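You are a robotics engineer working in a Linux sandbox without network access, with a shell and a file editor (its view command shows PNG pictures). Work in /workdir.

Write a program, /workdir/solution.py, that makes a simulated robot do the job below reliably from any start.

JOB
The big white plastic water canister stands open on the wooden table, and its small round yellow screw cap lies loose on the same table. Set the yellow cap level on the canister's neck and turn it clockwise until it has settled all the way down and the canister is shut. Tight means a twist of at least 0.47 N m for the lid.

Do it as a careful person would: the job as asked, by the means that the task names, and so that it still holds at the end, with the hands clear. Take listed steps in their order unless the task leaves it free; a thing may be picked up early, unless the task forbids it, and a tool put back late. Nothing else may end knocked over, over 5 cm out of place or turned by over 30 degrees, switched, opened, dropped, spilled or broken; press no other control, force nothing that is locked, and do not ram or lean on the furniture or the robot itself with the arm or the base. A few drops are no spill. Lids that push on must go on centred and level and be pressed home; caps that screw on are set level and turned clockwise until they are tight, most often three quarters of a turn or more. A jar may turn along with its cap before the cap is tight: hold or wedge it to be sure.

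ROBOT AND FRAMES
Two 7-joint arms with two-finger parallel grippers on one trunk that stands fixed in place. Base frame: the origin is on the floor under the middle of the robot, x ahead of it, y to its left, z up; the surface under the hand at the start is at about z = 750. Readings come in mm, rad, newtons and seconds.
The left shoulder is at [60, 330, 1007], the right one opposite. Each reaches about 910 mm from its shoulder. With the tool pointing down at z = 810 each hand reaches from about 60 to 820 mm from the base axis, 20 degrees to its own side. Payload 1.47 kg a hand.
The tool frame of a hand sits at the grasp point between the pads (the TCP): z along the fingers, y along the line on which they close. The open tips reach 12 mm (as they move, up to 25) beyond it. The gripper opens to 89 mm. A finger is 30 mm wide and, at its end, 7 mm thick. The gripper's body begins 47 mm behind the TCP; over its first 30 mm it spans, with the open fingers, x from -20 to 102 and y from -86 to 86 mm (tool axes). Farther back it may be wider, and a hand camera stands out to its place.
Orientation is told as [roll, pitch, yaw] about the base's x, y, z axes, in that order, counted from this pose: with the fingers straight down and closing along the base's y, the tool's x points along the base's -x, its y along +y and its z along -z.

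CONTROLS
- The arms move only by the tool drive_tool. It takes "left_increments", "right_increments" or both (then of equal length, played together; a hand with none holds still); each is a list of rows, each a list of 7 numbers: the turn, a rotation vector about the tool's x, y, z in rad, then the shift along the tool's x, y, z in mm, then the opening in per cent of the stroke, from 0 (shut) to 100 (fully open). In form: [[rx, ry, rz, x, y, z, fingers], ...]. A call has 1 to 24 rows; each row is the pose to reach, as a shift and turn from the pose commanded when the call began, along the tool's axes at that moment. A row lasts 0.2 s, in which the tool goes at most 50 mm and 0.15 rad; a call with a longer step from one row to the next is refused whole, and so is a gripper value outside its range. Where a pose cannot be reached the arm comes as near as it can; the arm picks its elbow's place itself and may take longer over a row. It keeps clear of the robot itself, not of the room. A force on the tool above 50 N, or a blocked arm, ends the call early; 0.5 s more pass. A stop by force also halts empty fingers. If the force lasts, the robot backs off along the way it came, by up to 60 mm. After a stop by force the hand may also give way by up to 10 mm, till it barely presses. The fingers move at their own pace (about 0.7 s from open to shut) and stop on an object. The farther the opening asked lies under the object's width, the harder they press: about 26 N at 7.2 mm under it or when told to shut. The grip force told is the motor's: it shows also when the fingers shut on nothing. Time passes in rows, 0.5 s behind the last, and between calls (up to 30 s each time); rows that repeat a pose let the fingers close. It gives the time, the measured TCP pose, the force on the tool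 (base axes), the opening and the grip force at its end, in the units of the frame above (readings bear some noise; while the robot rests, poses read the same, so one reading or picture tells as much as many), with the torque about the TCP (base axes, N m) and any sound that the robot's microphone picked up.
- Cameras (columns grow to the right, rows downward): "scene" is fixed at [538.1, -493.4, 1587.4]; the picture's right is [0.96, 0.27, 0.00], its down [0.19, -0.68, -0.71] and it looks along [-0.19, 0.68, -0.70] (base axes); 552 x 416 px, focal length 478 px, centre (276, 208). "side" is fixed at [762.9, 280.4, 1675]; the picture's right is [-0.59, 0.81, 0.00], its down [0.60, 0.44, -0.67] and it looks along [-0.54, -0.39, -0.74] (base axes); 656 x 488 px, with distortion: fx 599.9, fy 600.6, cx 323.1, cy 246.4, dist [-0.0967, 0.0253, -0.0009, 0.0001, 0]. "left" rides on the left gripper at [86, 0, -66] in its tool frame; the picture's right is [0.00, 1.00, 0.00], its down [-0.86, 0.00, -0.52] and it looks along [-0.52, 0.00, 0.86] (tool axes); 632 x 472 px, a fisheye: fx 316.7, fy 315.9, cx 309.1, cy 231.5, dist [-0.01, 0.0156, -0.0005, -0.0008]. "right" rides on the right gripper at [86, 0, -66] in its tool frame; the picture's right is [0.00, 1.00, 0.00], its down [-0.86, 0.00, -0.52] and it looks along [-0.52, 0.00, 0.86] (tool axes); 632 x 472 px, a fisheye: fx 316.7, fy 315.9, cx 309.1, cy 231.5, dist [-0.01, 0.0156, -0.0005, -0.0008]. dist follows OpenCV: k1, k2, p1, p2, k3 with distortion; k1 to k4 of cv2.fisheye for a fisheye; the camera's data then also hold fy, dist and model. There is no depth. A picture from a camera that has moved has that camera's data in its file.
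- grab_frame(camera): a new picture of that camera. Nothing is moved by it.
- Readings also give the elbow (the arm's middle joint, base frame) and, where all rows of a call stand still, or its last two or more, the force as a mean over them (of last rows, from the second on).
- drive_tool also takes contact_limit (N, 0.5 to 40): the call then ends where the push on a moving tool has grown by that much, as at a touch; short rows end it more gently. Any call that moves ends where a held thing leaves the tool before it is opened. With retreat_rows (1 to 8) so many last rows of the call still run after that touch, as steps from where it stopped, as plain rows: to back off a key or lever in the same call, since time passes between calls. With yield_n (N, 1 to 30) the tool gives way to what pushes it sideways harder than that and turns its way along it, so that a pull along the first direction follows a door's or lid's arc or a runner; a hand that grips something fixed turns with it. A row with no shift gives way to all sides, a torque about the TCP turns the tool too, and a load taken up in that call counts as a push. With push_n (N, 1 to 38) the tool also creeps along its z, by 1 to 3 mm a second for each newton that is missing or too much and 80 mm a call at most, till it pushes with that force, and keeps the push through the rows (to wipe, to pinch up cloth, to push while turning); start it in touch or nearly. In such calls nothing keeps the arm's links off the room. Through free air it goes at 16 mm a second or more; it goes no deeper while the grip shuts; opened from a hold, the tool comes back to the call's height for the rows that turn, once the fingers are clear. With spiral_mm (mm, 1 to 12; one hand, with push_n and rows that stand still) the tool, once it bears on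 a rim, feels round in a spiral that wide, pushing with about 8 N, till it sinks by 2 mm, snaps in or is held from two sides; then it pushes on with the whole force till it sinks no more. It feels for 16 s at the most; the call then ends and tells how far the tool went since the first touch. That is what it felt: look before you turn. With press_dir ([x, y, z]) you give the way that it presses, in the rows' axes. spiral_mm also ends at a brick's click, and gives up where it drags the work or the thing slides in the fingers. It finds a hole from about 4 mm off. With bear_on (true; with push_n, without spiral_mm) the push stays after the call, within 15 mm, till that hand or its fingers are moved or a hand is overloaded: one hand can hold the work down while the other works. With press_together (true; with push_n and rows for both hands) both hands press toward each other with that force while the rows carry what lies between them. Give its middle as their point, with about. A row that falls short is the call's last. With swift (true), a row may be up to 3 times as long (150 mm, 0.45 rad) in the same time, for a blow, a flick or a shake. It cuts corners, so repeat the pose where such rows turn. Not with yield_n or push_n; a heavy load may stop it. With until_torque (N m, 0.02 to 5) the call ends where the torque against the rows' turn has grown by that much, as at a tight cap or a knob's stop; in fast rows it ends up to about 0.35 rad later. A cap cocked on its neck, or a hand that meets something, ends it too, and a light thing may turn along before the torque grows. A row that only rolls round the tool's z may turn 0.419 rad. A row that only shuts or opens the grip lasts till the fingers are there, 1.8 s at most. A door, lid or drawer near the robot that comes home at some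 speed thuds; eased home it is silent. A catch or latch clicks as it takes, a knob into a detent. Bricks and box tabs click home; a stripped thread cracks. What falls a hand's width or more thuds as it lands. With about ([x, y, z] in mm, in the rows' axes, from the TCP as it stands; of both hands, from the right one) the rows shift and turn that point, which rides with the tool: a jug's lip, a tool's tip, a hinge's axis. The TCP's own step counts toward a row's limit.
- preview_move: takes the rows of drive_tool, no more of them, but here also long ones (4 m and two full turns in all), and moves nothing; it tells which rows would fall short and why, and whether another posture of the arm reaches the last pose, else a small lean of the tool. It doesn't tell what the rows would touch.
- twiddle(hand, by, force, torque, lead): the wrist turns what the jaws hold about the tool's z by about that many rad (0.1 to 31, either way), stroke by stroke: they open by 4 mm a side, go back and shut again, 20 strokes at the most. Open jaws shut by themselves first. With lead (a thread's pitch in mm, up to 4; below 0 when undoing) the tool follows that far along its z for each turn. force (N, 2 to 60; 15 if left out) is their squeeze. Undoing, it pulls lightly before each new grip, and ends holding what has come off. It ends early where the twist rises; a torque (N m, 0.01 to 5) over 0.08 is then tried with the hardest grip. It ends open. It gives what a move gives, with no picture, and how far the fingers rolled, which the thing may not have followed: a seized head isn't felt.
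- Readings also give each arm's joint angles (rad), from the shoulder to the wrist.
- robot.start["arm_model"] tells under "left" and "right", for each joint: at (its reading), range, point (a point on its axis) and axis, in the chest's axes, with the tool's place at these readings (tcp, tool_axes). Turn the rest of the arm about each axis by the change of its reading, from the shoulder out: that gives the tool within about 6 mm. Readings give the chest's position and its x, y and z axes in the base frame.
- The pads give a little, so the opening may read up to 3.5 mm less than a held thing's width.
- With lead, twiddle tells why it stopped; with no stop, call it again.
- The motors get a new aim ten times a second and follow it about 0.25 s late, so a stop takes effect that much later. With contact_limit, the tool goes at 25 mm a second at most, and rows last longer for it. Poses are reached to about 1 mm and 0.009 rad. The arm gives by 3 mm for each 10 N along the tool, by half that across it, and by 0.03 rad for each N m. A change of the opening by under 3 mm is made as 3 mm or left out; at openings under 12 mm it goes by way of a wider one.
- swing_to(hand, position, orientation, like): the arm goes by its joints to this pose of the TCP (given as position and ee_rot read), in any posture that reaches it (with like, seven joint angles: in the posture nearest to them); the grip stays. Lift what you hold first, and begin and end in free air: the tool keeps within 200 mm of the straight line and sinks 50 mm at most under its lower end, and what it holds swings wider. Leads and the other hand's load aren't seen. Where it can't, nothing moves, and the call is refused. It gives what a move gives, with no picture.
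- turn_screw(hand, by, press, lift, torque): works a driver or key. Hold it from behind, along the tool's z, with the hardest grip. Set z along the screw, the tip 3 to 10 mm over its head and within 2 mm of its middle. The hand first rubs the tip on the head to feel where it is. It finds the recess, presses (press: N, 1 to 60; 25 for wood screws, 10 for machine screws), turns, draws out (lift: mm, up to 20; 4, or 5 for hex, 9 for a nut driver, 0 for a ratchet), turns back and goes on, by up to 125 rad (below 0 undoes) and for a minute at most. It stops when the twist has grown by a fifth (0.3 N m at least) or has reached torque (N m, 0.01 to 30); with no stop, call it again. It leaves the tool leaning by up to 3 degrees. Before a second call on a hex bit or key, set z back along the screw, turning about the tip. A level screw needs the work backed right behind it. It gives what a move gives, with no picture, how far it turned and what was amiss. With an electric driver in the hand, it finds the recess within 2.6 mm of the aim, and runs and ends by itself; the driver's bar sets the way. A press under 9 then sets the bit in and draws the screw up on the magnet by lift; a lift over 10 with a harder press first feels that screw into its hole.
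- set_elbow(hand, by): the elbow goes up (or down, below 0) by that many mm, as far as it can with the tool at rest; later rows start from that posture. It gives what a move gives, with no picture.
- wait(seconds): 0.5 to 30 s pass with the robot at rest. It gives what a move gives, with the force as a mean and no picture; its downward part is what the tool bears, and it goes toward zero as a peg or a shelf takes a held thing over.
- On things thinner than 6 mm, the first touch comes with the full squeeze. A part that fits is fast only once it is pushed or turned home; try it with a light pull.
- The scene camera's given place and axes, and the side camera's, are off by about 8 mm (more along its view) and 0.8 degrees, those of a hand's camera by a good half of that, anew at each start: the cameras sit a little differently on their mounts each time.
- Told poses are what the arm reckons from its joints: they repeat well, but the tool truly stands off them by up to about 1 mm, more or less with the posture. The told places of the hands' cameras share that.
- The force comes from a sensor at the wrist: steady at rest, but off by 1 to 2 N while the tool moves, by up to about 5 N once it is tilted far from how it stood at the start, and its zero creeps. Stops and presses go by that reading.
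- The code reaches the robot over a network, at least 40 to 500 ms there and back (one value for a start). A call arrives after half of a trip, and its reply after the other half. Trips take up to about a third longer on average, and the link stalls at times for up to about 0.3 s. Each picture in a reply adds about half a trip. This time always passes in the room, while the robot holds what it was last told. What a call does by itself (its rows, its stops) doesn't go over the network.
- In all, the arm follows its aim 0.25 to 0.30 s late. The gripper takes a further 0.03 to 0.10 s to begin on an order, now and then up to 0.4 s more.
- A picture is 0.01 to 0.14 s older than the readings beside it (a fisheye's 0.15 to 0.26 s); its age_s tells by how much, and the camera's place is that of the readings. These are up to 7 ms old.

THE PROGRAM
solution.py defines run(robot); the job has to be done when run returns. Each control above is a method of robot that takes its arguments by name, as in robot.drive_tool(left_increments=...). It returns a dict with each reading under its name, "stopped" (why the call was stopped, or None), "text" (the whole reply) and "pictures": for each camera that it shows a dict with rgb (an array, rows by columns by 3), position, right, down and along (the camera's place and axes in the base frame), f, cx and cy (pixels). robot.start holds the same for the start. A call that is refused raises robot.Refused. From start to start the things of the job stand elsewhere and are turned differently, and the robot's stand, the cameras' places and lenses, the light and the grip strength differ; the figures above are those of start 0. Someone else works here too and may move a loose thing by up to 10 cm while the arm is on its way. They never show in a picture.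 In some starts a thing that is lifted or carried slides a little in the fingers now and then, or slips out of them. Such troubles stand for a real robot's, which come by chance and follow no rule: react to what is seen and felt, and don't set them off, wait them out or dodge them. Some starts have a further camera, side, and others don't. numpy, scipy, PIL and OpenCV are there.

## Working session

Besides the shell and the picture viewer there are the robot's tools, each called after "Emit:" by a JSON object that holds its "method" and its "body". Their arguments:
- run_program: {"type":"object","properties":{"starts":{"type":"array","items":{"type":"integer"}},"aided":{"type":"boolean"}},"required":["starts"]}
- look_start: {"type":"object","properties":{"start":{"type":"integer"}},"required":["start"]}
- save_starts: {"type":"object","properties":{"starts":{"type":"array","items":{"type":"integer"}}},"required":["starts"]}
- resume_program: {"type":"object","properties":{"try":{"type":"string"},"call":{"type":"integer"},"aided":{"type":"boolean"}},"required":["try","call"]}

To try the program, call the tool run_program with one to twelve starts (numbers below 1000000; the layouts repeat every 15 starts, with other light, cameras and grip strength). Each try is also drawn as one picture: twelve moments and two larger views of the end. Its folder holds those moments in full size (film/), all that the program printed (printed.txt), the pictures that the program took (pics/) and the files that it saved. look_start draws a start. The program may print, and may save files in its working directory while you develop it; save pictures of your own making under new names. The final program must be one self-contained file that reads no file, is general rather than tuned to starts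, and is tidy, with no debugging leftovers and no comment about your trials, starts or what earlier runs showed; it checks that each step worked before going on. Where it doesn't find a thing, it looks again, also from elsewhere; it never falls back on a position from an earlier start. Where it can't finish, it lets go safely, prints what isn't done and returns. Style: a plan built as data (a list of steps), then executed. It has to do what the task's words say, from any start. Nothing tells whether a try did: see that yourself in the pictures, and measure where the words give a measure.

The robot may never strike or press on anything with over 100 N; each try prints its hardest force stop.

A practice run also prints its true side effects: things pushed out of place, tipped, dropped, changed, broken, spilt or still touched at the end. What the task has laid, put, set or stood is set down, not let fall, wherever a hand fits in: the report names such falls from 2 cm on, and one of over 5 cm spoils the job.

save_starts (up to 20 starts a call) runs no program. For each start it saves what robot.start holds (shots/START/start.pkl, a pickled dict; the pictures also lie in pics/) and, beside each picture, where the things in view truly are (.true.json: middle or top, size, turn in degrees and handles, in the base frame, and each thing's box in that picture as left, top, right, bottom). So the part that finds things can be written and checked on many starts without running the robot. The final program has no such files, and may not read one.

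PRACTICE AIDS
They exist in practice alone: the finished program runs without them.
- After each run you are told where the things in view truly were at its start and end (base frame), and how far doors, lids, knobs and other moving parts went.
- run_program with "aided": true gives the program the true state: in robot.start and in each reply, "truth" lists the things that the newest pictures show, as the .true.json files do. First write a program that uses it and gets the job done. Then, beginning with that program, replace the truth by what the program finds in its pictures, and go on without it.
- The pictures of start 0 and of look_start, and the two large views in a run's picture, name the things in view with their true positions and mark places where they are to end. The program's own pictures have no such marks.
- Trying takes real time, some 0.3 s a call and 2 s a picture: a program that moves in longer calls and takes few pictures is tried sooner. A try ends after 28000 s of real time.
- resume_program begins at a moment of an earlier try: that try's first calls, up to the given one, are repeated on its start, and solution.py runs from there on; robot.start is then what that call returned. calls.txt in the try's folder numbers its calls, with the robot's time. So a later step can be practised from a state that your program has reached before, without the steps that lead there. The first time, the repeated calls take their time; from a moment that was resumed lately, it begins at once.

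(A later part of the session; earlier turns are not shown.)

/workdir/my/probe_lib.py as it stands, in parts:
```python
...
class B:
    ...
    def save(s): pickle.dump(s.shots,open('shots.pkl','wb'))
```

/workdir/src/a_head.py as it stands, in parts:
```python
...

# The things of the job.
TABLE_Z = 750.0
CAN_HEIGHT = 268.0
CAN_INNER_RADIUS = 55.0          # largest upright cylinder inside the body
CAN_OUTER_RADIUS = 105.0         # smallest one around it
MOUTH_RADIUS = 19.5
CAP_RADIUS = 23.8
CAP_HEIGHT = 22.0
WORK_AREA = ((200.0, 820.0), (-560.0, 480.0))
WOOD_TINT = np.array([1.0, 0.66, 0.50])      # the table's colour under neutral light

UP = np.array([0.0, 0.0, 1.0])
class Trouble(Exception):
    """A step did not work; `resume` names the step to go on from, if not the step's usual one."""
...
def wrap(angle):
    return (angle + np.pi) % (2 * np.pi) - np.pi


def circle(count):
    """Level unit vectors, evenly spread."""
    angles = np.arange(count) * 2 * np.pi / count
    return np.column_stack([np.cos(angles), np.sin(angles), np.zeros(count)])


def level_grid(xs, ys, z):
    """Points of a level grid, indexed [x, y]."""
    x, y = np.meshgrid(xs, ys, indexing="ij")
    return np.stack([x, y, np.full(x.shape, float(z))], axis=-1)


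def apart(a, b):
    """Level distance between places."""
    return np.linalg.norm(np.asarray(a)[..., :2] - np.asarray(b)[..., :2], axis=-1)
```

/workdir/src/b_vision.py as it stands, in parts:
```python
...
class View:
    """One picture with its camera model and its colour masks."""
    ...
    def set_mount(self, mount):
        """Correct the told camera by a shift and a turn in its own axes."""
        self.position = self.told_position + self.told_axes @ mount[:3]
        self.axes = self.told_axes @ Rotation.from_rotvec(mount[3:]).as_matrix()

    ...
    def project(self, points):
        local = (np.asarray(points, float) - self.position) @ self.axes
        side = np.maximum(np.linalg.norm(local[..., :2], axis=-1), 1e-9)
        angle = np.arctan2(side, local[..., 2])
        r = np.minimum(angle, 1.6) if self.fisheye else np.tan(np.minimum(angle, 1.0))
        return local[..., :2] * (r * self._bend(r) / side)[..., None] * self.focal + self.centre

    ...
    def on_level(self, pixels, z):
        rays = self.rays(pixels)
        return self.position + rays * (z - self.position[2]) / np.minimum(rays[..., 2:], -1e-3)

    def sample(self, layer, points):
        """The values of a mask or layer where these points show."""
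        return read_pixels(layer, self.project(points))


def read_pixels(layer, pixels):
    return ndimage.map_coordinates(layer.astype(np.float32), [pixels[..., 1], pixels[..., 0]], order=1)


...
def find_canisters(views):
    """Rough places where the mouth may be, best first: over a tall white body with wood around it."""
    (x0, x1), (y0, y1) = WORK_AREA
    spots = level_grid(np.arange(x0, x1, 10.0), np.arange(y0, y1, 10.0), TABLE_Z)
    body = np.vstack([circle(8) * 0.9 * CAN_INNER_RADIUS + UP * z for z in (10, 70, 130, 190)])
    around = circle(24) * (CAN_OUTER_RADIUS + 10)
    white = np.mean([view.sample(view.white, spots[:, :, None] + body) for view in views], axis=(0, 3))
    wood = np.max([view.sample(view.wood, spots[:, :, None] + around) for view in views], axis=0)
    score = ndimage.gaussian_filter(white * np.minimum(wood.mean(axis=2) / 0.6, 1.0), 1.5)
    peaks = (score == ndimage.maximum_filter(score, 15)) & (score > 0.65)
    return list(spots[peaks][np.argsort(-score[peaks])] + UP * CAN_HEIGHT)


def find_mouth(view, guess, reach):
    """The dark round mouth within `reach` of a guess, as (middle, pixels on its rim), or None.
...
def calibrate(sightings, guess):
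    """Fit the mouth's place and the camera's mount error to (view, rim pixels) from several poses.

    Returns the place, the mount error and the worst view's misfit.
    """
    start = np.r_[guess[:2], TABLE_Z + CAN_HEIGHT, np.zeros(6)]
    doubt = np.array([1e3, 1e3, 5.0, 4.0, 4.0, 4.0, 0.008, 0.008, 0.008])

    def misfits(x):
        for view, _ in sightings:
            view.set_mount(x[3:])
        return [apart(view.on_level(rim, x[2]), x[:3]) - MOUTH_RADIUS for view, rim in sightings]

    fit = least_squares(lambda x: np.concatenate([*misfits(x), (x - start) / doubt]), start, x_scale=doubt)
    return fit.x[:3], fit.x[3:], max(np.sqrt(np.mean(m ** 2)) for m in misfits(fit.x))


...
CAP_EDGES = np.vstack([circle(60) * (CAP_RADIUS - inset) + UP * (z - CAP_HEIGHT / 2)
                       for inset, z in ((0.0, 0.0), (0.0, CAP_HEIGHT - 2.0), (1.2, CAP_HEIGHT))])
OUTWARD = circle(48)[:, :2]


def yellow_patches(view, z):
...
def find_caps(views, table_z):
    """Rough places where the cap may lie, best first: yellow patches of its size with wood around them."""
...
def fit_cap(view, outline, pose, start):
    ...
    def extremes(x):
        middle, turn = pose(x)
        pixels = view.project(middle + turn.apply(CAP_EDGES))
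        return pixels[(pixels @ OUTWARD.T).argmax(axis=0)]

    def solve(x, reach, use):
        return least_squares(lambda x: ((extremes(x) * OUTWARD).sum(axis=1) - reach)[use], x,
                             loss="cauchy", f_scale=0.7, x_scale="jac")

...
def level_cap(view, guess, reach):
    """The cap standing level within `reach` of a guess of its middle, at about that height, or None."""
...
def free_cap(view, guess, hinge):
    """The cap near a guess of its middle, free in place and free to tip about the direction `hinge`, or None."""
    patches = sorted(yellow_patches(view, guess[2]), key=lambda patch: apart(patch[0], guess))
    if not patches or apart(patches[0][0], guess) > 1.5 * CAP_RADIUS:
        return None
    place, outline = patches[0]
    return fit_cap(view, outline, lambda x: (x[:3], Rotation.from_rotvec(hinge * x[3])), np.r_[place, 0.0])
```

```bash
cd /workdir; cat > src/c_motion.py <<'E'

# ---------------------------------------------------------------- the hands

TOOL_DOWN = np.diag([-1.0, 1.0, -1.0])
SHOULDERS = {"left": np.array([60.0, 330.0]), "right": np.array([60.0, -330.0])}
CAMERA_IN_TOOL = np.array([86.0, 0.0, -66.0])
STROKE = 89.0
ROLL_LIMIT = 2.7                 # the wrist's range, counted from the camera pointing away from the shoulder
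ROW_SHIFT, ROW_TURN, ROWS_A_CALL = 35.0, 0.13, 20


def tool_axes(heading, lean):
    """The tool turned by `heading` about the vertical, its body leaning by `lean` toward its camera."""
    return (Rotation.from_euler("z", heading).as_matrix() @ TOOL_DOWN
            @ Rotation.from_euler("y", -lean).as_matrix())


class Link:
    """The robot and its latest readings."""

    def __init__(self, robot):
        self.robot = robot
        self.readings = robot.start

    def call(self, control, **arguments):
        self.readings = getattr(self.robot, control)(**arguments)
        return self.readings["stopped"]

    def picture(self, camera):
        return self.robot.grab_frame(camera=camera)["pictures"][camera]


class Hand:
    """One arm with its gripper and camera. The tool points down, turned by a heading and tipped by a lean."""

    def __init__(self, link, side):
        self.link, self.side = link, side
        self.gap = self.opening
        self.mount = None

    def _read(self, name):
        return np.array(self.link.readings[f"{self.side}_{name}"], float)

    @property
    def position(self):
        return self._read("position")

    @property
    def axes(self):
        return Rotation.from_euler("xyz", self._read("ee_rot")).as_matrix() @ TOOL_DOWN

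    @property
    def heading(self):
        return np.arctan2(-self.axes[0, 1], self.axes[1, 1])

    @property
    def lean(self):
        return np.arcsin(-self.axes[2, 0])

    @property
    def roll(self):
        return wrap(self.heading - self.heading_at(self.position, 0.0))

    @property
    def opening(self):
        return float(self._read("opening"))

    @property
    def twist(self):
        """The torque that works against a clockwise turn."""
        return float(self._read("moment")[2])

    def heading_at(self, position, roll):
        """The heading that a roll of the wrist gives at a place."""
        out = position[:2] - SHOULDERS[self.side]
        return np.arctan2(out[1], out[0]) + np.pi + roll

    def roll_at(self, position, heading):
        """The roll that comes nearest to a heading at a place."""
        return np.clip(wrap(heading - self.heading_at(position, 0.0)), -ROLL_LIMIT, ROLL_LIMIT)

    def look(self):
        return View(self.link.picture(self.side), self.mount)

    def drive(self, rows, **options):
        """Play rows of (turn, shift) with the fingers as last asked; returns why it stopped, or None."""
        fingers = float(np.clip(100.0 * self.gap / STROKE, 0.0, 100.0))
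        rows = [[*map(float, row), fingers] for row in rows]
        return self.link.call("drive_tool", **{f"{self.side}_increments": rows}, **options)

    def fingers(self, gap):
        self.gap = gap
        self.drive([np.zeros(6)])

    def move(self, position, roll=None, lean=None, pace=ROW_SHIFT, **options):
        """Go straight to a pose and come to rest; returns why it stopped early, or None."""
        goal = np.r_[position, self.roll if roll is None else roll, self.lean if lean is None else lean]
        for _ in range(6):
            here, axes = np.r_[self.position, self.roll, self.lean], self.axes
            way = goal - here
            turn = self.heading_at(goal[:3], goal[3]) - self.heading_at(here[:3], here[3])
            count = int(max(np.linalg.norm(way[:3]) / pace, np.hypot(turn, way[4]) / ROW_TURN)) + 1
            rows = []
            for share in np.arange(1, min(count, ROWS_A_CALL) + 1) / count:
                pose = tool_axes(self.heading_at(here[:3], here[3]) + turn * share, here[4] + way[4] * share)
                rows.append(np.r_[Rotation.from_matrix(axes.T @ pose).as_rotvec(), axes.T @ way[:3] * share])
            stopped = self.drive(rows + rows[-1:] * 2, **options)
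            if stopped or count <= ROWS_A_CALL:
                return stopped
        return "the pose was not reached"

    def go(self, position, roll=None, lean=None, within=3.0, **options):
        """Move through free air to within so many mm of a pose."""
        roll = self.roll if roll is None else roll
        lean = self.lean if lean is None else lean
        for _ in range(3):
            stopped = self.move(position, roll, lean, **options)
            if stopped:
                raise Trouble(f"the {self.side} hand was stopped: {stopped}")
            miss = np.linalg.norm(self.position - position)
            if miss < within:
                return
        if miss > within + 3.0:
            raise Trouble(f"the {self.side} hand fell {miss:.0f} mm short")

E
cat > my/p4.py <<'E'
import pickle
def run(robot):
    link=Link(robot);R=Hand(link,'right');L=Hand(link,'left')
    C=np.array(robot.start['truth'][0]['centre']);C[2]=1012
    L.go(np.array([300,380,1250.]))
    shots=[]
    for roll,lean,h in [(2.4,0,170),(2.4,0,45),(2.4,-0.5,70),(2.4,0.35,70),(0.3,0.35,70),(0.3,0,45),(0.3,0,170),(0.3,-0.5,70),(-1.8,-0.5,70),(-1.8,0,45),(-1.8,0,170),(-1.8,0.35,70)]:
        R.go(C-tool_axes(R.heading_at(C,roll),lean)[:,2]*h,roll,lean)
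        print(roll,lean,h,R.position,round(R.roll,2),round(R.lean,2),link.readings['right_joint angles'])
        shots.append(link.picture('right'))
    pickle.dump(shots,open('shots.pkl','wb'))
    R.go(C+[0,0,80],2.4,0);R.fingers(0)
    for r in (0,15,30):
        a=R.axes[:,1]
        R.go(C+a*r+UP*45,within=0.6)
        s=R.move(C+a*r+UP*10,pace=3,contact_limit=3);print(r,R.position,R.position[2]-24.7,bool(s))
        R.go(C+a*r+UP*45)
    for r in (19,21,23,25,27,):
        a=R.axes[:,1]
        R.go(C+a*r+UP*45,within=0.6)
        s=R.move(C+a*r+UP*10,pace=3,contact_limit=3);print(r,R.position,R.position[2]-24.7,bool(s))
        R.go(C+a*r+UP*45)
E
cat src/a_head.py src/b_vision.py src/c_motion.py my/p4.py > solution.py
```

```text
(no output)
```

Emit:
{"method": "run_program", "body": {"starts": [0,5], "aided": true}}

```text
start 0: the program crashed; ended at 7 s after 4 calls; force stops 0; side effects: none; picture: runs/007_start0/film.png
truly, at the start (base frame, mm): deionised water jug middle [493.0, 84.0, 884.0], turned 61.0 degrees
truly, at the end (base frame, mm): deionised water jug middle [493.0, 84.0, 884.0], turned 61.0 degrees
Traceback (most recent call last):
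  File "solution.py", line 419, in run
    R.go(C-tool_axes(R.heading_at(C,roll),lean)[:,2]*h,roll,lean)
    ~~~~^^^^^^^^^^^^^^^^^^^^^^^^^^^^^^^^^^^^^^^^^^^^^^^^^^^^^^^^^
  File "solution.py", line 410, in go
    raise Trouble(f"the {self.side} hand fell {miss:.0f} mm short")
<run_path>.Trouble: the right hand fell 46 mm short

start 5: the program crashed; ended at 7 s after 4 calls; force stops 0; side effects: none; picture: runs/007_start5/film.png
truly, at the start (base frame, mm): deionised water jug middle [456.0, 142.0, 884.0], turned -180.0 degrees
truly, at the end (base frame, mm): deionised water jug middle [456.0, 142.0, 884.0], turned -180.0 degrees; lid middle [460.0, 30.0, 761.0], turned -90.0 degrees
Traceback (most recent call last):
  File "solution.py", line 419, in run
    R.go(C-tool_axes(R.heading_at(C,roll),lean)[:,2]*h,roll,lean)
    ~~~~^^^^^^^^^^^^^^^^^^^^^^^^^^^^^^^^^^^^^^^^^^^^^^^^^^^^^^^^^
  File "solution.py", line 410, in go
    raise Trouble(f"the {self.side} hand fell {miss:.0f} mm short")
<run_path>.Trouble: the right hand fell 55 mm short
```

```bash
cd /workdir; cat > my/p4.py <<'E'
import pickle
def slack(hand,p,axes):
    S=np.r_[SHOULDERS[hand.side],1007.];w=p-247*axes[:,2];t=S-w;t-=axes[:,2]*(t@axes[:,2]);w=w+76*t/np.linalg.norm(t);return np.linalg.norm(w-S)
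def run(robot):
    link=Link(robot);R=Hand(link,'right');L=Hand(link,'left')
    C=np.array(robot.start['truth'][0]['centre']);C[2]=1012
    L.go(np.array([300,380,1250.]))
    for p in ([500,84,1100],[500,84,1200],[520,160,1060],[600,-300,1250]):
        R.move(np.array(p,float),2.4,0);print(p,R.position,round(slack(R,np.array(p,float),tool_axes(0,0))),round(slack(R,R.position,R.axes)),R.lean.round(3),link.readings['right_joint angles'],link.readings['text'].split('\n')[-1][:300])
    R.go(np.array([450,-50,1130.]),2.4,0)
    shots=[]
    for roll,lean,h in [(2.4,0.4,150),(2.4,0,80),(2.4,0,40),(2.4,0.4,60),(1.2,0,40),(0,0,40),(0,0,80),(0,-0.5,60),(0,-0.5,150),(-1.2,0,40),(-2.4,0,40),(-2.4,0.4,60),(-2.4,0.4,150)]:
        R.go(C-tool_axes(R.heading_at(C,roll),lean)[:,2]*h,roll,lean)
        print(roll,lean,h,R.position,round(R.roll,2),round(R.lean,2),link.readings['right_joint angles'][6],round(slack(R,R.position,R.axes)))
        shots.append(link.picture('right'))
    pickle.dump(shots,open('shots.pkl','wb'))
    R.go(C+[0,0,70],2.4,0);R.fingers(0)
    for r in (0,15,25,27,29,31):
        a=R.axes[:,1]
        R.go(C+a*r+UP*45,within=0.6)
        s=R.move(C+a*r+UP*5,pace=3,contact_limit=3);print(r,R.position,(R.position[2]-24.7).round(1),bool(s))
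        R.go(C+a*r+UP*45)
E
cat src/a_head.py src/b_vision.py src/c_motion.py my/p4.py > solution.py
```

```text
(no output)
```

Emit:
{"method": "run_program", "body": {"starts": [0,5], "aided": true}}

```text
start 0: the program crashed; ended at 51 s after 38 calls; force stops 0; side effects: none; picture: runs/008_start0/film.png
truly, at the start (base frame, mm): deionised water jug middle [493.0, 84.0, 884.0], turned 61.0 degrees
truly, at the end (base frame, mm): deionised water jug middle [493.0, 84.0, 884.0], turned 61.0 degrees; lid middle [510.0, -120.0, 761.0], turned -90.0 degrees; unlaced sneaker middle [731.0, 164.0, 814.0], turned 112.0 degrees
[500, 84, 1100] [ 499.9   84.1 1100.5] 628 628 0.005 [0.689, 0.543, 0.122, 0.916, -0.068, 1.682, -2.365] chest axes: [[1.0, 0.0, 0.0], [0.0, 1.0, 0.0], [0.0, 0.0, 1.0]]
[500, 84, 1200] [ 499.8   83.2 1138.7] 687 648 0.002 [0.738, 0.82, 0.086, 0.311, -0.066, 2.009, -2.391] chest axes: [[1.0, 0.0, 0.0001], [0.0, 1.0, 0.0], [-0.0001, 0.0, 1.0]]
[520, 160, 1060] [ 501.7   95.5 1124.3] 667 649 -0.0 [0.747, 0.819, 0.087, 0.363, -0.066, 1.96, -2.386] chest axes: [[1.0, 0.0, 0.0], [0.0, 1.0, 0.0], [0.0, 0.0, 1.0]]
[600, -300, 1250] [ 579.  -219.3 1223.2] 675 649 -0.0 [0.239, 0.616, -0.11, 0.37, 0.077, 2.157, -2.41] chest axes: [[1.0, 0.0, 0.0], [0.0, 1.0, 0.0], [0.0, 0.0, 1.0]]
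2.4 0.4 150 [ 434.3   83.5 1150.5] 2.4 0.4 -2.215 545
2.4 0 80 [ 493.5   83.6 1092.4] 2.4 -0.0 -2.351 620
2.4 0 40 [ 492.9   83.5 1051.6] 2.4 0.0 -2.347 598
2.4 0.4 60 [ 469.5   83.6 1067.5] 2.4 0.4 -2.15 516
1.2 0 40 [ 493.3   84.4 1052.5] 1.2 0.0 -1.162 599
0 0 40 [ 492.9   84.  1051.5] 0.0 0.0 -0.026 600
0 0 80 [ 492.6   84.2 1092.4] -0.01 -0.0 -0.012 619
0 -0.5 60 [ 472.5   63.8 1064.4] 0.0 -0.5 -0.005 454
0 -0.5 150 [ 440.9   34.  1143.2] 0.0 -0.5 0.009 466
-1.2 0 40 [ 493.7   84.  1052.7] -1.2 0.0 1.196 599
-2.4 0 40 [ 492.9   84.7 1051.8] -2.4 -0.0 2.361 600
-2.4 0.4 60 [ 491.3   59.8 1067.4] -2.4 0.4 2.154 516
-2.4 0.4 150 [ 489.5   25.5 1150. ] -2.4 0.4 2.21 544
Traceback (most recent call last):
  File "solution.py", line 428, in run
    R.go(C+[0,0,70],2.4,0);R.fingers(0)
    ~~~~^^^^^^^^^^^^^^^^^^
  File "solution.py", line 405, in go
    raise Trouble(f"the {self.side} hand was stopped: {stopped}")
<run_path>.Trouble: the right hand was stopped: the pose was not reached

start 5: the program crashed; ended at 65 s after 38 calls; force stops 0; side effects: none; picture: runs/008_start5/film.png
truly, at the start (base frame, mm): deionised water jug middle [456.0, 142.0, 884.0], turned -180.0 degrees
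truly, at the end (base frame, mm): deionised water jug middle [456.0, 142.0, 884.0], turned -180.0 degrees; lid middle [460.0, 30.0, 761.0], turned -90.0 degrees; shoe stacker middle [591.0, -195.0, 824.0], turned -92.0 degrees; microfibre cloth middle [670.0, -47.0, 762.0], its own corners [[602.0, -101.0, 757.0], [682.0, 15.0, 768.0], [786.0, -24.0, 752.0], [646.0, 41.0, 768.0]], 44% lying open
truly, parts that move: small spray bottle trigger turns from 0 (shut) to 20 (open) degrees: -0 at the start, -0 to -0 on the way, -0 at the end
[500, 84, 1100] [ 499.7   84.2 1100.3] 628 628 -0.0 [0.707, 0.543, 0.086, 0.916, -0.042, 1.682, -2.375] chest axes: [[1.0, 0.0, 0.0], [0.0, 1.0, 0.0], [0.0, 0.0, 1.0]]
[500, 84, 1200] [ 499.3   83.7 1137.5] 687 649 0.0 [0.74, 0.801, 0.073, 0.349, -0.059, 1.993, -2.393] chest axes: [[1.0, 0.0, 0.0001], [0.0, 1.0, 0.0], [-0.0001, 0.0, 1.0]]
[520, 160, 1060] [ 504.9  107.8 1109.4] 667 649 0.005 [0.763, 0.85, 0.075, 0.354, -0.063, 1.932, -2.386] chest axes: [[1.0, 0.0, 0.0], [0.0, 1.0, 0.0], [0.0, 0.0, 1.0]]
[600, -300, 1250] [ 580.9 -218.2 1221.7] 675 649 0.005 [0.244, 0.644, -0.145, 0.323, 0.103, 2.171, -2.421] chest axes: [[1.0, 0.0, 0.0], [0.0, 1.0, 0.0], [0.0, 0.0, 1.0]]
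2.4 0.4 150 [ 398.1  134.3 1150.3] 2.4 0.4 -2.211 557
2.4 0 80 [ 455.7  141.8 1091.9] 2.4 0.0 -2.342 633
2.4 0 40 [ 455.9  141.5 1052.2] 2.4 -0.0 -2.353 615
2.4 0.4 60 [ 432.5  139.4 1067.8] 2.4 0.4 -2.155 531
1.2 0 40 [ 456.1  141.9 1051.7] 1.2 0.0 -1.18 614
0 0 40 [ 455.8  142.2 1051.8] -0.01 0.0 -0.016 615
0 0 80 [ 456.5  141.5 1092.2] -0.0 -0.0 -0.016 633
0 -0.5 60 [ 437.3  120.2 1065.1] 0.0 -0.5 0.002 467
0 -0.5 150 [ 410.2   86.2 1143.3] 0.0 -0.5 0.01 479
-1.2 0 40 [ 456.2  142.2 1051.8] -1.2 -0.0 1.169 613
-2.4 0 40 [ 456.3  142.5 1052.3] -2.4 0.0 2.314 615
-2.4 0.4 60 [ 456.3  118.4 1067.4] -2.41 0.4 2.143 530
-2.4 0.4 150 [ 458.9   84.1 1150.2] -2.4 0.4 2.21 559
Traceback (most recent call last):
  File "solution.py", line 428, in run
    R.go(C+[0,0,70],2.4,0);R.fingers(0)
    ~~~~^^^^^^^^^^^^^^^^^^
  File "solution.py", line 405, in go
    raise Trouble(f"the {self.side} hand was stopped: {stopped}")
<run_path>.Trouble: the right hand was stopped: the pose was not reached
```

```bash
cd /workdir; cat > my/t6.py <<'E'
import pickle, json, time
exec(open('src/a_head.py').read()+open('src/b_vision.py').read())
np.set_printoptions(precision=3,suppress=True,linewidth=200)
for run,C in (('008_start0',[493,84]),('008_start5',[456,142])):
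  sh=pickle.load(open(f'runs/{run}/shots.pkl','rb'))
  z=1008;MOUTH_RADIUS=20.8;mount=np.zeros(6)
  for it in range(2):
    sg=[]
    for x in sh:
        v=View(x,mount);r=find_mouth(v,np.array([*C,z]),15)
        if r is None: print('none');continue
        sg.append((v,r[1]))
    start=np.r_[C,z,np.zeros(6),20];doubt=np.array([1e3,1e3,50,4,4,4,.008,.008,.008,5])
    def mis(x):
        for v,_ in sg:v.set_mount(x[3:9])
        return [apart(v.on_level(rim,x[2]),x[:3])-x[9] for v,rim in sg]
    f=least_squares(lambda x:np.concatenate([*mis(x),(x-start)/doubt]),start,x_scale=doubt)
    print(f.x,[len(r) for _,r in sg],np.array([np.sqrt(np.mean(m**2)) for m in mis(f.x)]))
    z=f.x[2];MOUTH_RADIUS=f.x[9];mount=f.x[3:9]
  if run=='008_start0':
    np.save('my/mount0.npy',mount)
    sh=pickle.load(open('runs/002_start0/shots.pkl','rb'))
    for i in (9,10,14,18):
        v=View(sh[i]['pic'],mount);g=np.array([510,-120,761.]);print(level_cap(v,g,50),free_cap(v,g,v.axes[:,0]))
    sh=pickle.load(open('runs/004_start0/shots.pkl','rb'))
    for x in sh:
        if x['cam']!='right':continue
        v=View(x['pic'],mount);p=np.array(x['read']['right_position']);c=free_cap(v,p-[0,0,17.5],v.axes[:,0])
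        R=Rotation.from_euler('xyz',x['read']['right_ee_rot']).as_matrix()@np.diag([-1,1,-1.])
        print(x['tag'],c and (R.T@(c.middle-p),R.T@c.axis))
E
python3 my/t6.py
```

```text
none
none
[ 491.96    84.232 1005.639    0.85    -3.473    2.687    0.008    0.008   -0.001   20.468] [49, 36, 55, 69, 67, 52, 50, 59, 64, 66, 53] [0.275 0.19  0.25  0.177 0.194 0.193 0.424 0.223 0.249 0.269 0.233]
none
none
[ 491.999   84.219 1005.865    1.282   -3.55     2.394    0.007    0.006   -0.001   20.51 ] [49, 37, 56, 69, 67, 52, 61, 59, 66, 69, 55] [0.266 0.155 0.266 0.173 0.152 0.214 0.342 0.227 0.267 0.238 0.206]
CapSighting(middle=array([ 508.251, -119.825,  761.   ]), axis=array([0., 0., 1.])) CapSighting(middle=array([ 514.264, -119.543,  737.487]), axis=array([0.335, 0.001, 0.942]))
CapSighting(middle=array([ 509.147, -120.156,  761.   ]), axis=array([0., 0., 1.])) CapSighting(middle=array([ 510.668, -120.009,  757.642]), axis=array([0.037, 0.   , 0.999]))
CapSighting(middle=array([ 508.762, -120.289,  761.   ]), axis=array([0., 0., 1.])) CapSighting(middle=array([ 508.596, -121.835,  757.651]), axis=array([ 0.   , -0.04 ,  0.999]))
CapSighting(middle=array([ 509.64 , -119.921,  761.   ]), axis=array([0., 0., 1.])) CapSighting(middle=array([ 511.006, -119.753,  758.365]), axis=array([0.042, 0.   , 0.999]))
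pre (array([-2.021,  0.996, 21.797]), array([ 0.854, -0.   , -0.52 ]))
shut (array([-0.271,  0.414, 19.892]), array([0.022, 0.011, 1.   ]))
up (array([-0.716,  0.307, 20.033]), array([0.003, 0.012, 1.   ]))
over (array([-1.39 ,  1.232, 19.881]), array([-0.03 , -0.002, -1.   ]))
touch (array([-3.074,  0.203, 23.937]), array([ 0.586,  0.001, -0.811]))
turn0 None
turn4 (array([-1.782, -0.719, 19.18 ]), array([-0.021,  0.012, -1.   ]))
turn8 None
turn12 (array([-3.813, -0.217, 20.764]), array([-0.061,  0.017,  0.998]))
end (array([-3.511,  0.152, 20.062]), array([ 0.859,  0.008, -0.511]))
none
none
[ 455.141  143.417 1005.646   -1.936    0.772    8.828    0.005    0.003   -0.002   20.329] [66, 57, 39, 45, 42, 58, 64, 36, 37, 51, 60] [0.338 0.309 0.274 0.351 0.264 0.599 0.518 0.219 0.25  0.278 0.219]
[ 455.203  143.281 1005.619   -1.946    0.713    9.586    0.005    0.003   -0.002   20.351] [66, 66, 69, 45, 45, 40, 53, 55, 60, 53, 63, 57, 62] [0.289 0.247 0.276 0.296 0.267 0.176 0.234 0.338 0.484 0.164 0.221 0.248 0.203]
```

```bash
cd /workdir; cat > my/p4.py <<'E'
def run(robot):
    link=Link(robot);R=Hand(link,'right');L=Hand(link,'left')
    C=np.array([492,84.2,1012.])
    L.go(np.array([300,380,1250.]))
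    R.go(C+[0,0,70],2.4,0);R.fingers(0)
    for r in (0,15,22,24,26,28,30,-24,-26,-28,-30):
        a=R.axes[:,1]
        R.go(C+a*r+UP*40,within=0.6)
        s=R.move(C+a*r+UP*0,pace=3,contact_limit=3);print(r,R.position,(R.position[2]-24.7).round(1),bool(s),link.readings['right_contact_force'])
        R.go(C+a*r+UP*40)
E
cat src/a_head.py src/b_vision.py src/c_motion.py my/p4.py > solution.py
cat > my/t7.py <<'E'
import pickle, json, time
exec(open('src/a_head.py').read()+open('src/b_vision.py').read())
np.set_printoptions(precision=3,suppress=True,linewidth=200)
mount=np.load('my/mount0.npy')
sh=pickle.load(open('runs/002_start0/shots.pkl','rb'))
vs=[View(sh[i]['pic'],mount) for i in (9,10,14)]
sh=pickle.load(open('runs/004_start0/shots.pkl','rb'))
vs+=[View(sh[0]['pic'],mount)]
def edges(R,H,ins,fz,ins0): return np.vstack([circle(90)*(R-i)+UP*z for i,z in((ins0,0),(0,H-fz),(ins,H))])
def ext(v,x):
    px=v.project(edges(x[2],x[3],x[4],2.0,x[5])+[x[0],x[1],750]);return px[(px@OUTWARD.T).argmax(0)]
x=np.array([509,-120,23.5,22,1.2,0])
for it in range(2):
    E=[]
    for v in vs:
        sp=ext(v,x)[:,None]+OUTWARD[:,None]*np.arange(-5,5.1,0.1)[:,None]
        fall=read_pixels(v.yellowness,sp-OUTWARD[:,None])-read_pixels(v.yellowness,sp+OUTWARD[:,None])
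        E.append((sp[np.arange(48),fall.argmax(1)]*OUTWARD).sum(1))
    f=least_squares(lambda x:np.concatenate([(ext(v,x)*OUTWARD).sum(1)-e for v,e in zip(vs,E)]),x,loss='cauchy');x=f.x;print(x,f.fun.reshape(4,48).std(1))
print(f.fun.reshape(4,48)[3].round(1))
E
python3 my/t7.py
```

```text
[ 508.648 -119.526   16.602   20.888   -6.248   -6.424] [0.352 0.841 0.38  1.161]
[ 508.632 -119.511   20.383   20.92    -2.465   -2.648] [0.346 0.844 0.353 1.215]
[-0.8 -0.2 -0.7 -0.6 -0.4 -0.6 -0.4 -0.6 -0.5 -0.7 -0.3 -0.3  0.4  0.6  0.5  0.2  1.2  1.1  1.9  1.5  2.   2.2  2.   3.   3.   1.8 -0.1  0.5  0.4  0.7  0.9  1.   1.1  1.2  1.6  1.2  0.7  1.3  0.7
  0.7 -0.1 -0.3 -0.7 -1.1 -1.5 -2.3 -2.3 -1.3]
```

Emit:
{"method": "run_program", "body": {"starts": [0], "aided": true}}

```text
start 0: the program ran to its end; ended at 71 s after 46 calls; force stops 0; side effects: none; picture: runs/009_start0/film.png
truly, at the start (base frame, mm): deionised water jug middle [493.0, 84.0, 884.0], turned 61.0 degrees
truly, at the end (base frame, mm): deionised water jug middle [493.0, 84.0, 884.0], turned 61.0 degrees; lid middle [510.0, -120.0, 761.0], turned -90.0 degrees; unlaced sneaker middle [731.0, 164.0, 814.0], turned 112.0 degrees; horsehair brush middle [798.0, -20.0, 771.0], turned -44.0 degrees; microfibre cloth middle [720.0, -197.0, 762.0], its own corners [[652.0, -251.0, 757.0], [732.0, -135.0, 768.0], [836.0, -174.0, 752.0], [696.0, -109.0, 768.0]], 44% lying open
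0 [ 492.2   84.4 1018.7] 994.0 True [-0.7, -0.4, 0.8]
15 [ 491.9   99.8 1042.5] 1017.8 True [-0.3, 0.4, 0.4]
22 [ 491.5  106.4 1042.5] 1017.8 True [-0.2, -0.4, 0.5]
24 [ 491.1  107.9 1042.8] 1018.1 True [-0.4, -0.3, 0.2]
26 [ 490.8  111.1 1041. ] 1016.3 True [-0.2, 0.0, 0.3]
28 [ 491.3  112.6 1034.8] 1010.1 True [-0.1, -0.4, 0.1]
30 [ 490.3  114.5 1034.8] 1010.1 True [-0.5, -0.3, 0.8]
-24 [ 493.    60.5 1042.6] 1017.9 True [-0.1, 0.0, 0.7]
-26 [ 491.    58.4 1042.5] 1017.8 True [-0.8, -0.5, 0.9]
-28 [ 491.5   55.7 1035. ] 1010.3 True [-0.2, 0.0, 0.2]
-30 [ 490.9   54.4 1034.6] 1009.9 True [-0.4, -0.3, 0.6]
```

```bash
cd /workdir; python3 - <<'E'
s=open('src/a_head.py').read()
a=s.index("# The things of the job.");b=s.index("WORK_AREA")
s=s[:a]+'''# The things of the job.
TABLE_Z = 750.0                  # roughly; measured along with the mouth
CAN_HEIGHT = 268.0               # up to the neck's solid top
CAN_INNER_RADIUS = 55.0          # the largest upright cylinder inside the body
CAN_OUTER_RADIUS = 105.0         # the smallest one around it
MOUTH_HEIGHT = 255.7             # up to the dark round opening that the cameras see
MOUTH_RADIUS = 20.45
CAP_RADIUS = 23.0
CAP_HEIGHT = 21.5
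'''+s[b:]
open('src/a_head.py','w').write(s)
s=open('src/b_vision.py').read()
s=s.replace("+ UP * CAN_HEIGHT)","+ UP * MOUTH_HEIGHT)").replace("TABLE_Z + CAN_HEIGHT","TABLE_Z + MOUTH_HEIGHT")
s=s.replace("[1e3, 1e3, 5.0, 4.0, 4.0, 4.0, 0.008, 0.008, 0.008]","[1e3, 1e3, 3.0, 4.0, 4.0, 7.0, 0.008, 0.008, 0.008]")
s=s.replace("((0.0, 0.0), (0.0, CAP_HEIGHT - 2.0), (1.2, CAP_HEIGHT))","((0.0, 0.0), (0.0, CAP_HEIGHT - 1.2), (0.8, CAP_HEIGHT))")
s=s.replace('''        return least_squares(lambda x: ((extremes(x) * OUTWARD).sum(axis=1) - reach)[use], x,
                             loss="cauchy", f_scale=0.7, x_scale="jac")''','''        return least_squares(lambda x: ((extremes(x) * OUTWARD).sum(axis=1) - reach)[use], x,
                             bounds=(start - FIT_RANGE, start + FIT_RANGE), loss="soft_l1", f_scale=0.5)''')
s=s.replace("OUTWARD = circle(48)[:, :2]\n","OUTWARD = circle(48)[:, :2]\nFIT_RANGE = 25.0                 # how far a fitted number (mm or degrees) may get from its first guess\n")
s=s.replace("Rotation.from_rotvec(hinge * x[3])), np.r_[place, 0.0])","Rotation.from_rotvec(hinge * x[3], degrees=True)),\n                   np.r_[place, 0.0])")
open('src/b_vision.py','w').write(s)
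s=open('src/c_motion.py').read()
s=s.replace('''SHOULDERS = {"left": np.array([60.0, 330.0]), "right": np.array([60.0, -330.0])}
''','''SHOULDERS = {"left": np.array([60.0, 330.0, 1007.0]), "right": np.array([60.0, -330.0, 1007.0])}
WRIST_BEHIND, WRIST_ASIDE = 247.0, 76.0      # the wrist joint, from the TCP and from the tool's axis
WRIST_REACH = 638.0                          # from the shoulder, with the elbow still a little bent
''')
s=s.replace("out = position[:2] - SHOULDERS[self.side]","out = position - SHOULDERS[self.side]")
s=s.replace('''    def look(self):''','''    def wrist(self, position, axes):
        """Where the wrist joint is for a pose of the tool."""
        behind = position - WRIST_BEHIND * axes[:, 2]
        inward = SHOULDERS[self.side] - behind
        inward -= axes[:, 2] * (inward @ axes[:, 2])
        return behind + WRIST_ASIDE * inward / np.linalg.norm(inward)

    def overreach(self, position, axes):
        """By how much a pose lies beyond the arm's reach; below zero within it."""
        return np.linalg.norm(self.wrist(position, axes) - SHOULDERS[self.side]) - WRIST_REACH

    def within_reach(self, position, axes):
        """The position, drawn level toward the shoulder as far as the reach demands."""
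        inward = (SHOULDERS[self.side] - position) * [1, 1, 0]
        for _ in range(8):
            position = position + max(self.overreach(position, axes), 0.0) * inward / np.linalg.norm(inward)
        return position

    def look(self):''')
a=s.index("    def move(self");b=s.index("    def go(self")
s=s[:a]+'''    def move(self, position, roll=None, lean=None, pace=ROW_SHIFT, **options):
        """Go to a pose, as straight as the reach allows, and come to rest; returns why it stopped early, or None."""
        roll = self.roll if roll is None else roll
        lean = self.lean if lean is None else lean
        first = np.r_[self.position, self.heading_at(self.position, self.roll), self.lean]
        way = np.r_[position, self.heading_at(position, roll), lean] - first
        count = int(max(np.linalg.norm(way[:3]) / pace, np.linalg.norm(way[3:]) / ROW_TURN)) + 1
        poses = []
        for pose in first + way * np.arange(1, count + 1)[:, None] / count:
            axes = tool_axes(*pose[3:])
            poses.append((self.within_reach(pose[:3], axes), axes))
        for batch in range(0, count, ROWS_A_CALL):
            here, frame = self.position, self.axes
            rows = [np.r_[Rotation.from_matrix(frame.T @ axes).as_rotvec(), frame.T @ (place - here)]
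                    for place, axes in poses[batch:batch + ROWS_A_CALL]]
            stopped = self.drive(rows + rows[-1:] * 2, **options)
            if stopped:
                return stopped
        return None

'''+s[b:]
s=s.replace("ROW_SHIFT, ROW_TURN, ROWS_A_CALL = 35.0, 0.13, 20","ROW_SHIFT, ROW_TURN, ROWS_A_CALL = 30.0, 0.13, 22")
open('src/c_motion.py','w').write(s)
E
cat > src/d_grasp.py <<'E'

# ---------------------------------------------------------------- room for the hand

GRASP_GAP = 67.0
TIP_REACH, FINGER_HALF_WIDTH = 23.7, 15.0    # of the fingers when they hold the cap
TIP_MARGIN = 3.5                             # the tips stay this far above the cap's lower edge
CLUTTER_HEIGHT = 150.0                       # assumed for whatever else stands on the table
WANTED_ROOM = 22.0

# Corners of the fingers, their links, the gripper's body, its box and its camera, then the forearm's end.
HAND_CORNERS = np.vstack([
    [[x, side * y, z] for side in (-1, 1) for x, y, z in (
        (-15, 41, 20), (15, 41, 20), (-15, 52, -25), (15, 52, -25), (0, 78, -65),
        (-25, 50, -47), (25, 50, -47), (-37, 52, -140), (37, 52, -140),
        (-57, 19, -78), (-57, 19, -128), (100, 15, -63), (112, 15, -85))],
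    circle(8) * 55 - UP * 160, circle(8) * 50 - UP * 210]).astype(float)
WRIST_CORNERS = circle(8) * 80 - UP * 45

Grasp = namedtuple("Grasp", "position roll lean")


class Room:
    """What stands around a place on the table, from a picture taken straight above that place."""
    CELL, HALF = 3.0, 240.0

    def __init__(self, view, place, mouth, table_z):
        steps = np.arange(-self.HALF, self.HALF + 1, self.CELL)
        cells = level_grid(place[0] + steps, place[1] + steps, table_z)
        taken = (view.sample(view.wood, cells) < 0.5) & (apart(cells, place) > CAP_RADIUS + 8)
        taken = ndimage.binary_opening(taken, np.ones((2, 2)))
        canister = (taken & (apart(cells, mouth) < CAN_OUTER_RADIUS)) | (apart(cells, mouth) < CAN_INNER_RADIUS)
        self.corner = cells[0, 0, :2]
        self.to_canister = self._distances(canister), table_z + CAN_HEIGHT
        self.to_clutter = self._distances(taken), table_z + CLUTTER_HEIGHT

    def _distances(self, taken):
        if not taken.any():
            return np.full(taken.shape, self.HALF)
        return self.CELL * (ndimage.distance_transform_edt(~taken) - ndimage.distance_transform_edt(taken))

    def crowding(self, points):
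        """Zero where all the points have the wanted room; grows as they near things, the canister above all."""
        cells = ((points[:, :2] - self.corner) / self.CELL).T
        total = 0.0
        for weight, (distances, top) in ((5.0, self.to_canister), (1.0, self.to_clutter)):
            room = np.maximum(ndimage.map_coordinates(distances, cells, order=1, mode="nearest"), points[:, 2] - top)
            total += weight * np.max(np.maximum(WANTED_ROOM - room, 0.0))
        return total


def grasp_position(cap_middle, axes):
    """The TCP's place that puts the fingers' lowest corner just above a level cap's lower edge."""
    upright, tipped = -axes[2, 2], abs(axes[2, 0])
    lowest = TIP_REACH * upright + FINGER_HALF_WIDTH * tipped
    return cap_middle - axes[:, 2] * (lowest + TIP_MARGIN - CAP_HEIGHT / 2) / upright


def choose_grasp(hand, cap_middle, room):
    """The grasp with the most room, upright if may be; None if the cap is out of the hand's reach."""
    options = []
    for lean in (0.0, 0.17, 0.35, 0.52):
        for roll in np.linspace(-ROLL_LIMIT, ROLL_LIMIT, 37):
            axes = tool_axes(hand.heading_at(cap_middle, roll), lean)
            position = grasp_position(cap_middle, axes)
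            if hand.overreach(position + UP * CAN_HEIGHT, axes) < -10:
                points = np.vstack([position + HAND_CORNERS @ axes.T, hand.wrist(position, axes) + WRIST_CORNERS])
                cost = room.crowding(points) + 40.0 * lean + 0.5 * abs(roll - 1.2)
                options.append((cost, Grasp(position, roll, lean)))
    return min(options, key=lambda option: option[0])[1] if options else None

E
cat > src/e_job.py <<'E'

# ---------------------------------------------------------------- the job

NEEDED_TWIST = 0.47
AIMED_TWIST = 0.62               # leaves a margin for the sensor's error
SURE_TWIST = 0.54                # enough, where the fingers or the canister slip before the aim is reached
SNUG_TWIST = 0.2
THREAD_LEAD = 4.0 / (2 * np.pi)  # mm for each rad
SEAT_DEPTH = 16.0                # how far the cap slips over the neck before the thread takes it
REGRIP_GAP = 62.0
FIRST_ROLL = 2.4                 # strokes begin here and turn the roll down

# (roll, lean, distance from the mouth) of the views that measure the mouth and the camera's mount.
MOUTH_VIEWS = ((2.4, 0.4, 140.0), (2.4, 0.0, 55.0), (0.0, 0.0, 55.0), (-2.4, 0.0, 55.0), (0.0, -0.5, 100.0))


class Job:
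    """The steps of the job, and what they have found out so far."""

    def __init__(self, robot):
        self.link = Link(robot)
        self.hands = [Hand(self.link, side) for side in ("right", "left")]
        self.hand = self.hands[0]
        self.views = [View(robot.start["pictures"][hand.side]) for hand in self.hands]
        self.canisters = []
        self.mouth = None
        self.cap = None
        self.grasp = None
        self.holding = False
        self.turned = 0.0

    @property
    def table_z(self):
        return self.mouth[2] - MOUTH_HEIGHT

    @property
    def travel_z(self):
        """A height of the TCP at which a held cap clears the neck."""
        return self.table_z + CAN_HEIGHT + 52.0

    @property
    def other(self):
        return self.hands[self.hand is self.hands[0]]

    def rise(self):
        here = self.hand.position
        if here[2] < self.travel_z - 3:
            self.hand.go(np.r_[here[:2], self.travel_z], within=8.0)

    def park(self, hand):
        place = SHOULDERS[hand.side] * [1, 1.1, 1] + [250.0, 0.0, 240.0]
        if np.linalg.norm(hand.position - place) > 20:
            hand.go(place, np.clip(hand.roll, -ROLL_LIMIT, ROLL_LIMIT), 0.0, within=10.0)

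    def view_mouth(self, guess, roll, lean, distance):
        axes = tool_axes(self.hand.heading_at(guess, roll), lean)
        self.hand.go(guess - axes[:, 2] * distance, roll, lean)
        return self.hand.look()

    def view_from_above(self, place):
        hand, lean = self.hand, -0.3
        axes = tool_axes(hand.heading_at(place, 0.0), lean)
        self.rise()
        hand.go(hand.within_reach(np.r_[place[:2], self.table_z + 430.0] - axes @ CAMERA_IN_TOOL, axes), 0.0, lean)
        return hand.look()

    # ---- steps

    def survey(self):
        self.canisters = find_canisters(self.views)
        if not self.canisters:
            raise Trouble("no canister in sight")

    def measure_mouth(self):
        self.park(self.other)
        sightings, guess, reach = [], self.canisters[0], 50.0
        for roll, lean, distance in MOUTH_VIEWS:
            view = self.view_mouth(guess, roll, lean, distance)
            found = find_mouth(view, guess, reach)
            print("  mouth view", found and (found[0].round(1), len(found[1])))
            if found is None:
                raise Trouble("the mouth is not where the canister seemed to be")
            sightings.append((view, found[1]))
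            guess, self.hand.mount, misfit = calibrate(sightings, found[0])
            reach = 15.0
        print("  mouth", guess.round(1), "mount", self.hand.mount.round(3), "misfit", round(misfit, 2))
        if misfit > 0.9:
            raise Trouble("the views of the mouth disagree")
        self.mouth = guess
        self.views += [view for view, _ in sightings]

    def locate_cap(self):
        guesses = find_caps(self.views, self.table_z)
        if not guesses:
            raise Trouble("no cap in sight")
        guess = guesses[0]
        for _ in range(3):
            view = self.view_from_above(guess)
            self.views = [view]
            cap = level_cap(view, guess, 160.0)
            if cap is None:
                raise Trouble("the cap is not where it seemed to be")
            settled, guess = apart(cap.middle, guess) < 30, cap.middle
            if settled:
                break
        self.cap = cap.middle
        self.grasp = choose_grasp(self.hand, self.cap, Room(view, self.cap, self.mouth, self.table_z))
        print("  cap", self.cap.round(1), self.grasp)
        if self.grasp is None:
            raise Trouble("the cap is out of reach")

    def pick_cap(self):
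        hand, (position, roll, lean) = self.hand, self.grasp
        hand.gap = GRASP_GAP
        hand.go(np.r_[position[:2], self.travel_z], roll, lean)
        for height, reach in ((60.0, 10.0), (0.0, 5.0)):
            hand.go(position + UP * height, roll, lean, within=1.5, contact_limit=6.0)
            cap = level_cap(hand.look(), self.cap, reach)
            print("  cap seen", cap and cap.middle.round(1))
            if cap is None:
                raise Trouble("the cap has been moved")
            self.cap = cap.middle
            position = grasp_position(self.cap, hand.axes)
        if np.linalg.norm(position - hand.position) > 1.5:
            hand.go(position, roll, lean, within=1.5, contact_limit=6.0)
        hand.fingers(0.0)
        if abs(hand.opening - 2 * CAP_RADIUS) > 4.5:
            raise Trouble(f"the fingers shut to {hand.opening:.0f} mm, which is not the cap's width")
        self.holding = True
        view = hand.look()
        level, free = level_cap(view, self.cap, 8.0), free_cap(view, self.cap, hand.axes[:, 1])
        print("  held", level, free, hand.position, self.link.readings["right_finger_force"])
        if level is None or free is None:
            raise Trouble("the cap does not sit well between the fingers")
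        self.held_middle = hand.axes.T @ (level.middle - hand.position)
        self.held_bias = hand.axes.T @ (free.middle - level.middle)
        self.tip_bias = np.cross(UP, free.axis) @ hand.axes[:, 1]
        self.rise()

    def cap_in_hand(self, view):
        """The held cap's middle in the tool's axes, and the angle by which it is off level."""
        hand = self.hand
        cap = free_cap(view, hand.position + hand.axes @ self.held_middle, hand.axes[:, 1])
        if cap is None or abs(hand.opening - 2 * CAP_RADIUS) > 4.5:
            raise Trouble("the cap is no longer in the fingers")
        middle = hand.axes.T @ (cap.middle - hand.position) - self.held_bias
        return middle * [1, 0, 1], np.cross(UP, cap.axis) @ hand.axes[:, 1] - self.tip_bias

    def seat_cap(self):
        hand, lean = self.hand, self.grasp.lean
        axes = tool_axes(hand.heading_at(self.mouth, FIRST_ROLL), lean)
        hand.go(np.r_[(self.mouth - axes @ self.held_middle)[:2], self.travel_z], FIRST_ROLL, lean, within=1.5)
        view = hand.look()
        middle, tip = self.cap_in_hand(view)
        found = find_mouth(view, self.mouth, 8.0)
        print("  in hand", middle.round(1), self.held_middle.round(1), round(np.degrees(tip), 1), "mouth", found and (found[0].round(1), len(found[1])))
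        if found is None:
            raise Trouble("the canister has been moved")
        on_rim = np.r_[self.mouth[:2], self.table_z + CAN_HEIGHT + CAP_HEIGHT / 2] - hand.axes @ middle
        hand.go(on_rim + UP * 5.0, FIRST_ROLL, lean, within=0.7)
        stopped = hand.move(on_rim - UP * (SEAT_DEPTH + 5), FIRST_ROLL, lean, pace=2.0, contact_limit=4.0)
        depth = on_rim[2] - hand.position[2]
        print("  seated", bool(stopped), hand.position, round(depth, 1), self.link.readings["right_contact_force"])
        if depth < SEAT_DEPTH - 4:
            raise Trouble("the cap did not slip over the neck")
        self.cap = np.r_[self.mouth[:2], (hand.position + hand.axes @ middle)[2]]
        self.holding = False

    def regrip(self, roll):
        hand = self.hand
        hand.fingers(REGRIP_GAP)
        position = grasp_position(self.cap, TOOL_DOWN)
        hand.go(position + UP * 10, roll, 0.0)
        view = hand.look()
        print("  regrip", level_cap(view, self.cap, 8.0), free_cap(view, self.cap, hand.axes[:, 1]))
        hand.go(position, roll, 0.0, within=0.7, contact_limit=6.0)
        zero = hand.twist
        hand.fingers(0.0)
        print("   ", hand.position, hand.opening, self.link.readings["right_contact_force"], self.link.readings["right_finger_force"])
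        if abs(hand.opening - 2 * CAP_RADIUS) > 4.5:
            raise Trouble(f"the fingers shut to {hand.opening:.0f} mm, which is not the cap's width")
        return zero

    def run_down(self):
        hand = self.hand
        for _ in range(4):
            self.regrip(FIRST_ROLL)
            for _ in range(2):
                roll, z = hand.roll, hand.position[2]
                stopped = hand.drive([[0, 0, 0.1 * row, 0, 0, 0] for row in range(1, 25)],
                                     push_n=4.0, until_torque=SNUG_TWIST)
                self.turned += wrap(roll - hand.roll)
                self.cap[2] += hand.position[2] - z
                print("  stroke", round(self.turned, 2), hand.position, self.link.readings["right_contact_force"], hand.twist, stopped)
                if stopped:
                    return
        raise Trouble("the cap turns without getting tight")

    def tighten(self):
        hand = self.hand
        zero = self.regrip(np.clip(hand.roll, -1.5, FIRST_ROLL))
        twist, best, turned, log = 0.0, 0.0, 0.0, []
        while best < AIMED_TWIST and turned < 0.5:
            step = float(np.clip((AIMED_TWIST - twist) / 8, 0.03, 0.06))
            hand.drive([[0, 0, step, 0, 0, step * THREAD_LEAD]] * 4)
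            twist, turned = hand.twist - zero, turned + step
            best = max(best, twist)
            log.append(round(twist, 2))
        print("  twists", zero, log, self.link.readings["right_contact_force"])
        if best < SURE_TWIST:
            raise Trouble(f"the twist reached only {best:.2f} N m")

    def withdraw(self):
        hand = self.hand
        hand.fingers(REGRIP_GAP)
        self.rise()
        view = hand.look()
        print("  end", level_cap(view, self.cap, 8.0), free_cap(view, self.cap, hand.axes[:, 1]), self.cap)
        self.park(hand)


def run(robot):
    job = Job(robot)
    for step in (job.survey, job.measure_mouth, job.locate_cap, job.pick_cap, job.seat_cap, job.run_down, job.tighten, job.withdraw):
        try:
            step()
        except Trouble as trouble:
            print("TROUBLE", step.__name__, trouble, job.link.readings["text"][-300:])
            for camera in ("right", "left", "scene"):
                job.link.picture(camera)
            return
E
cat > build.sh <<'E'
cat src/a_head.py src/b_vision.py src/c_motion.py src/d_grasp.py src/e_job.py "$@" > solution.py; python3 -c "import ast;ast.parse(open('solution.py').read())"
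E
sh build.sh
```

```text
(no output)
```

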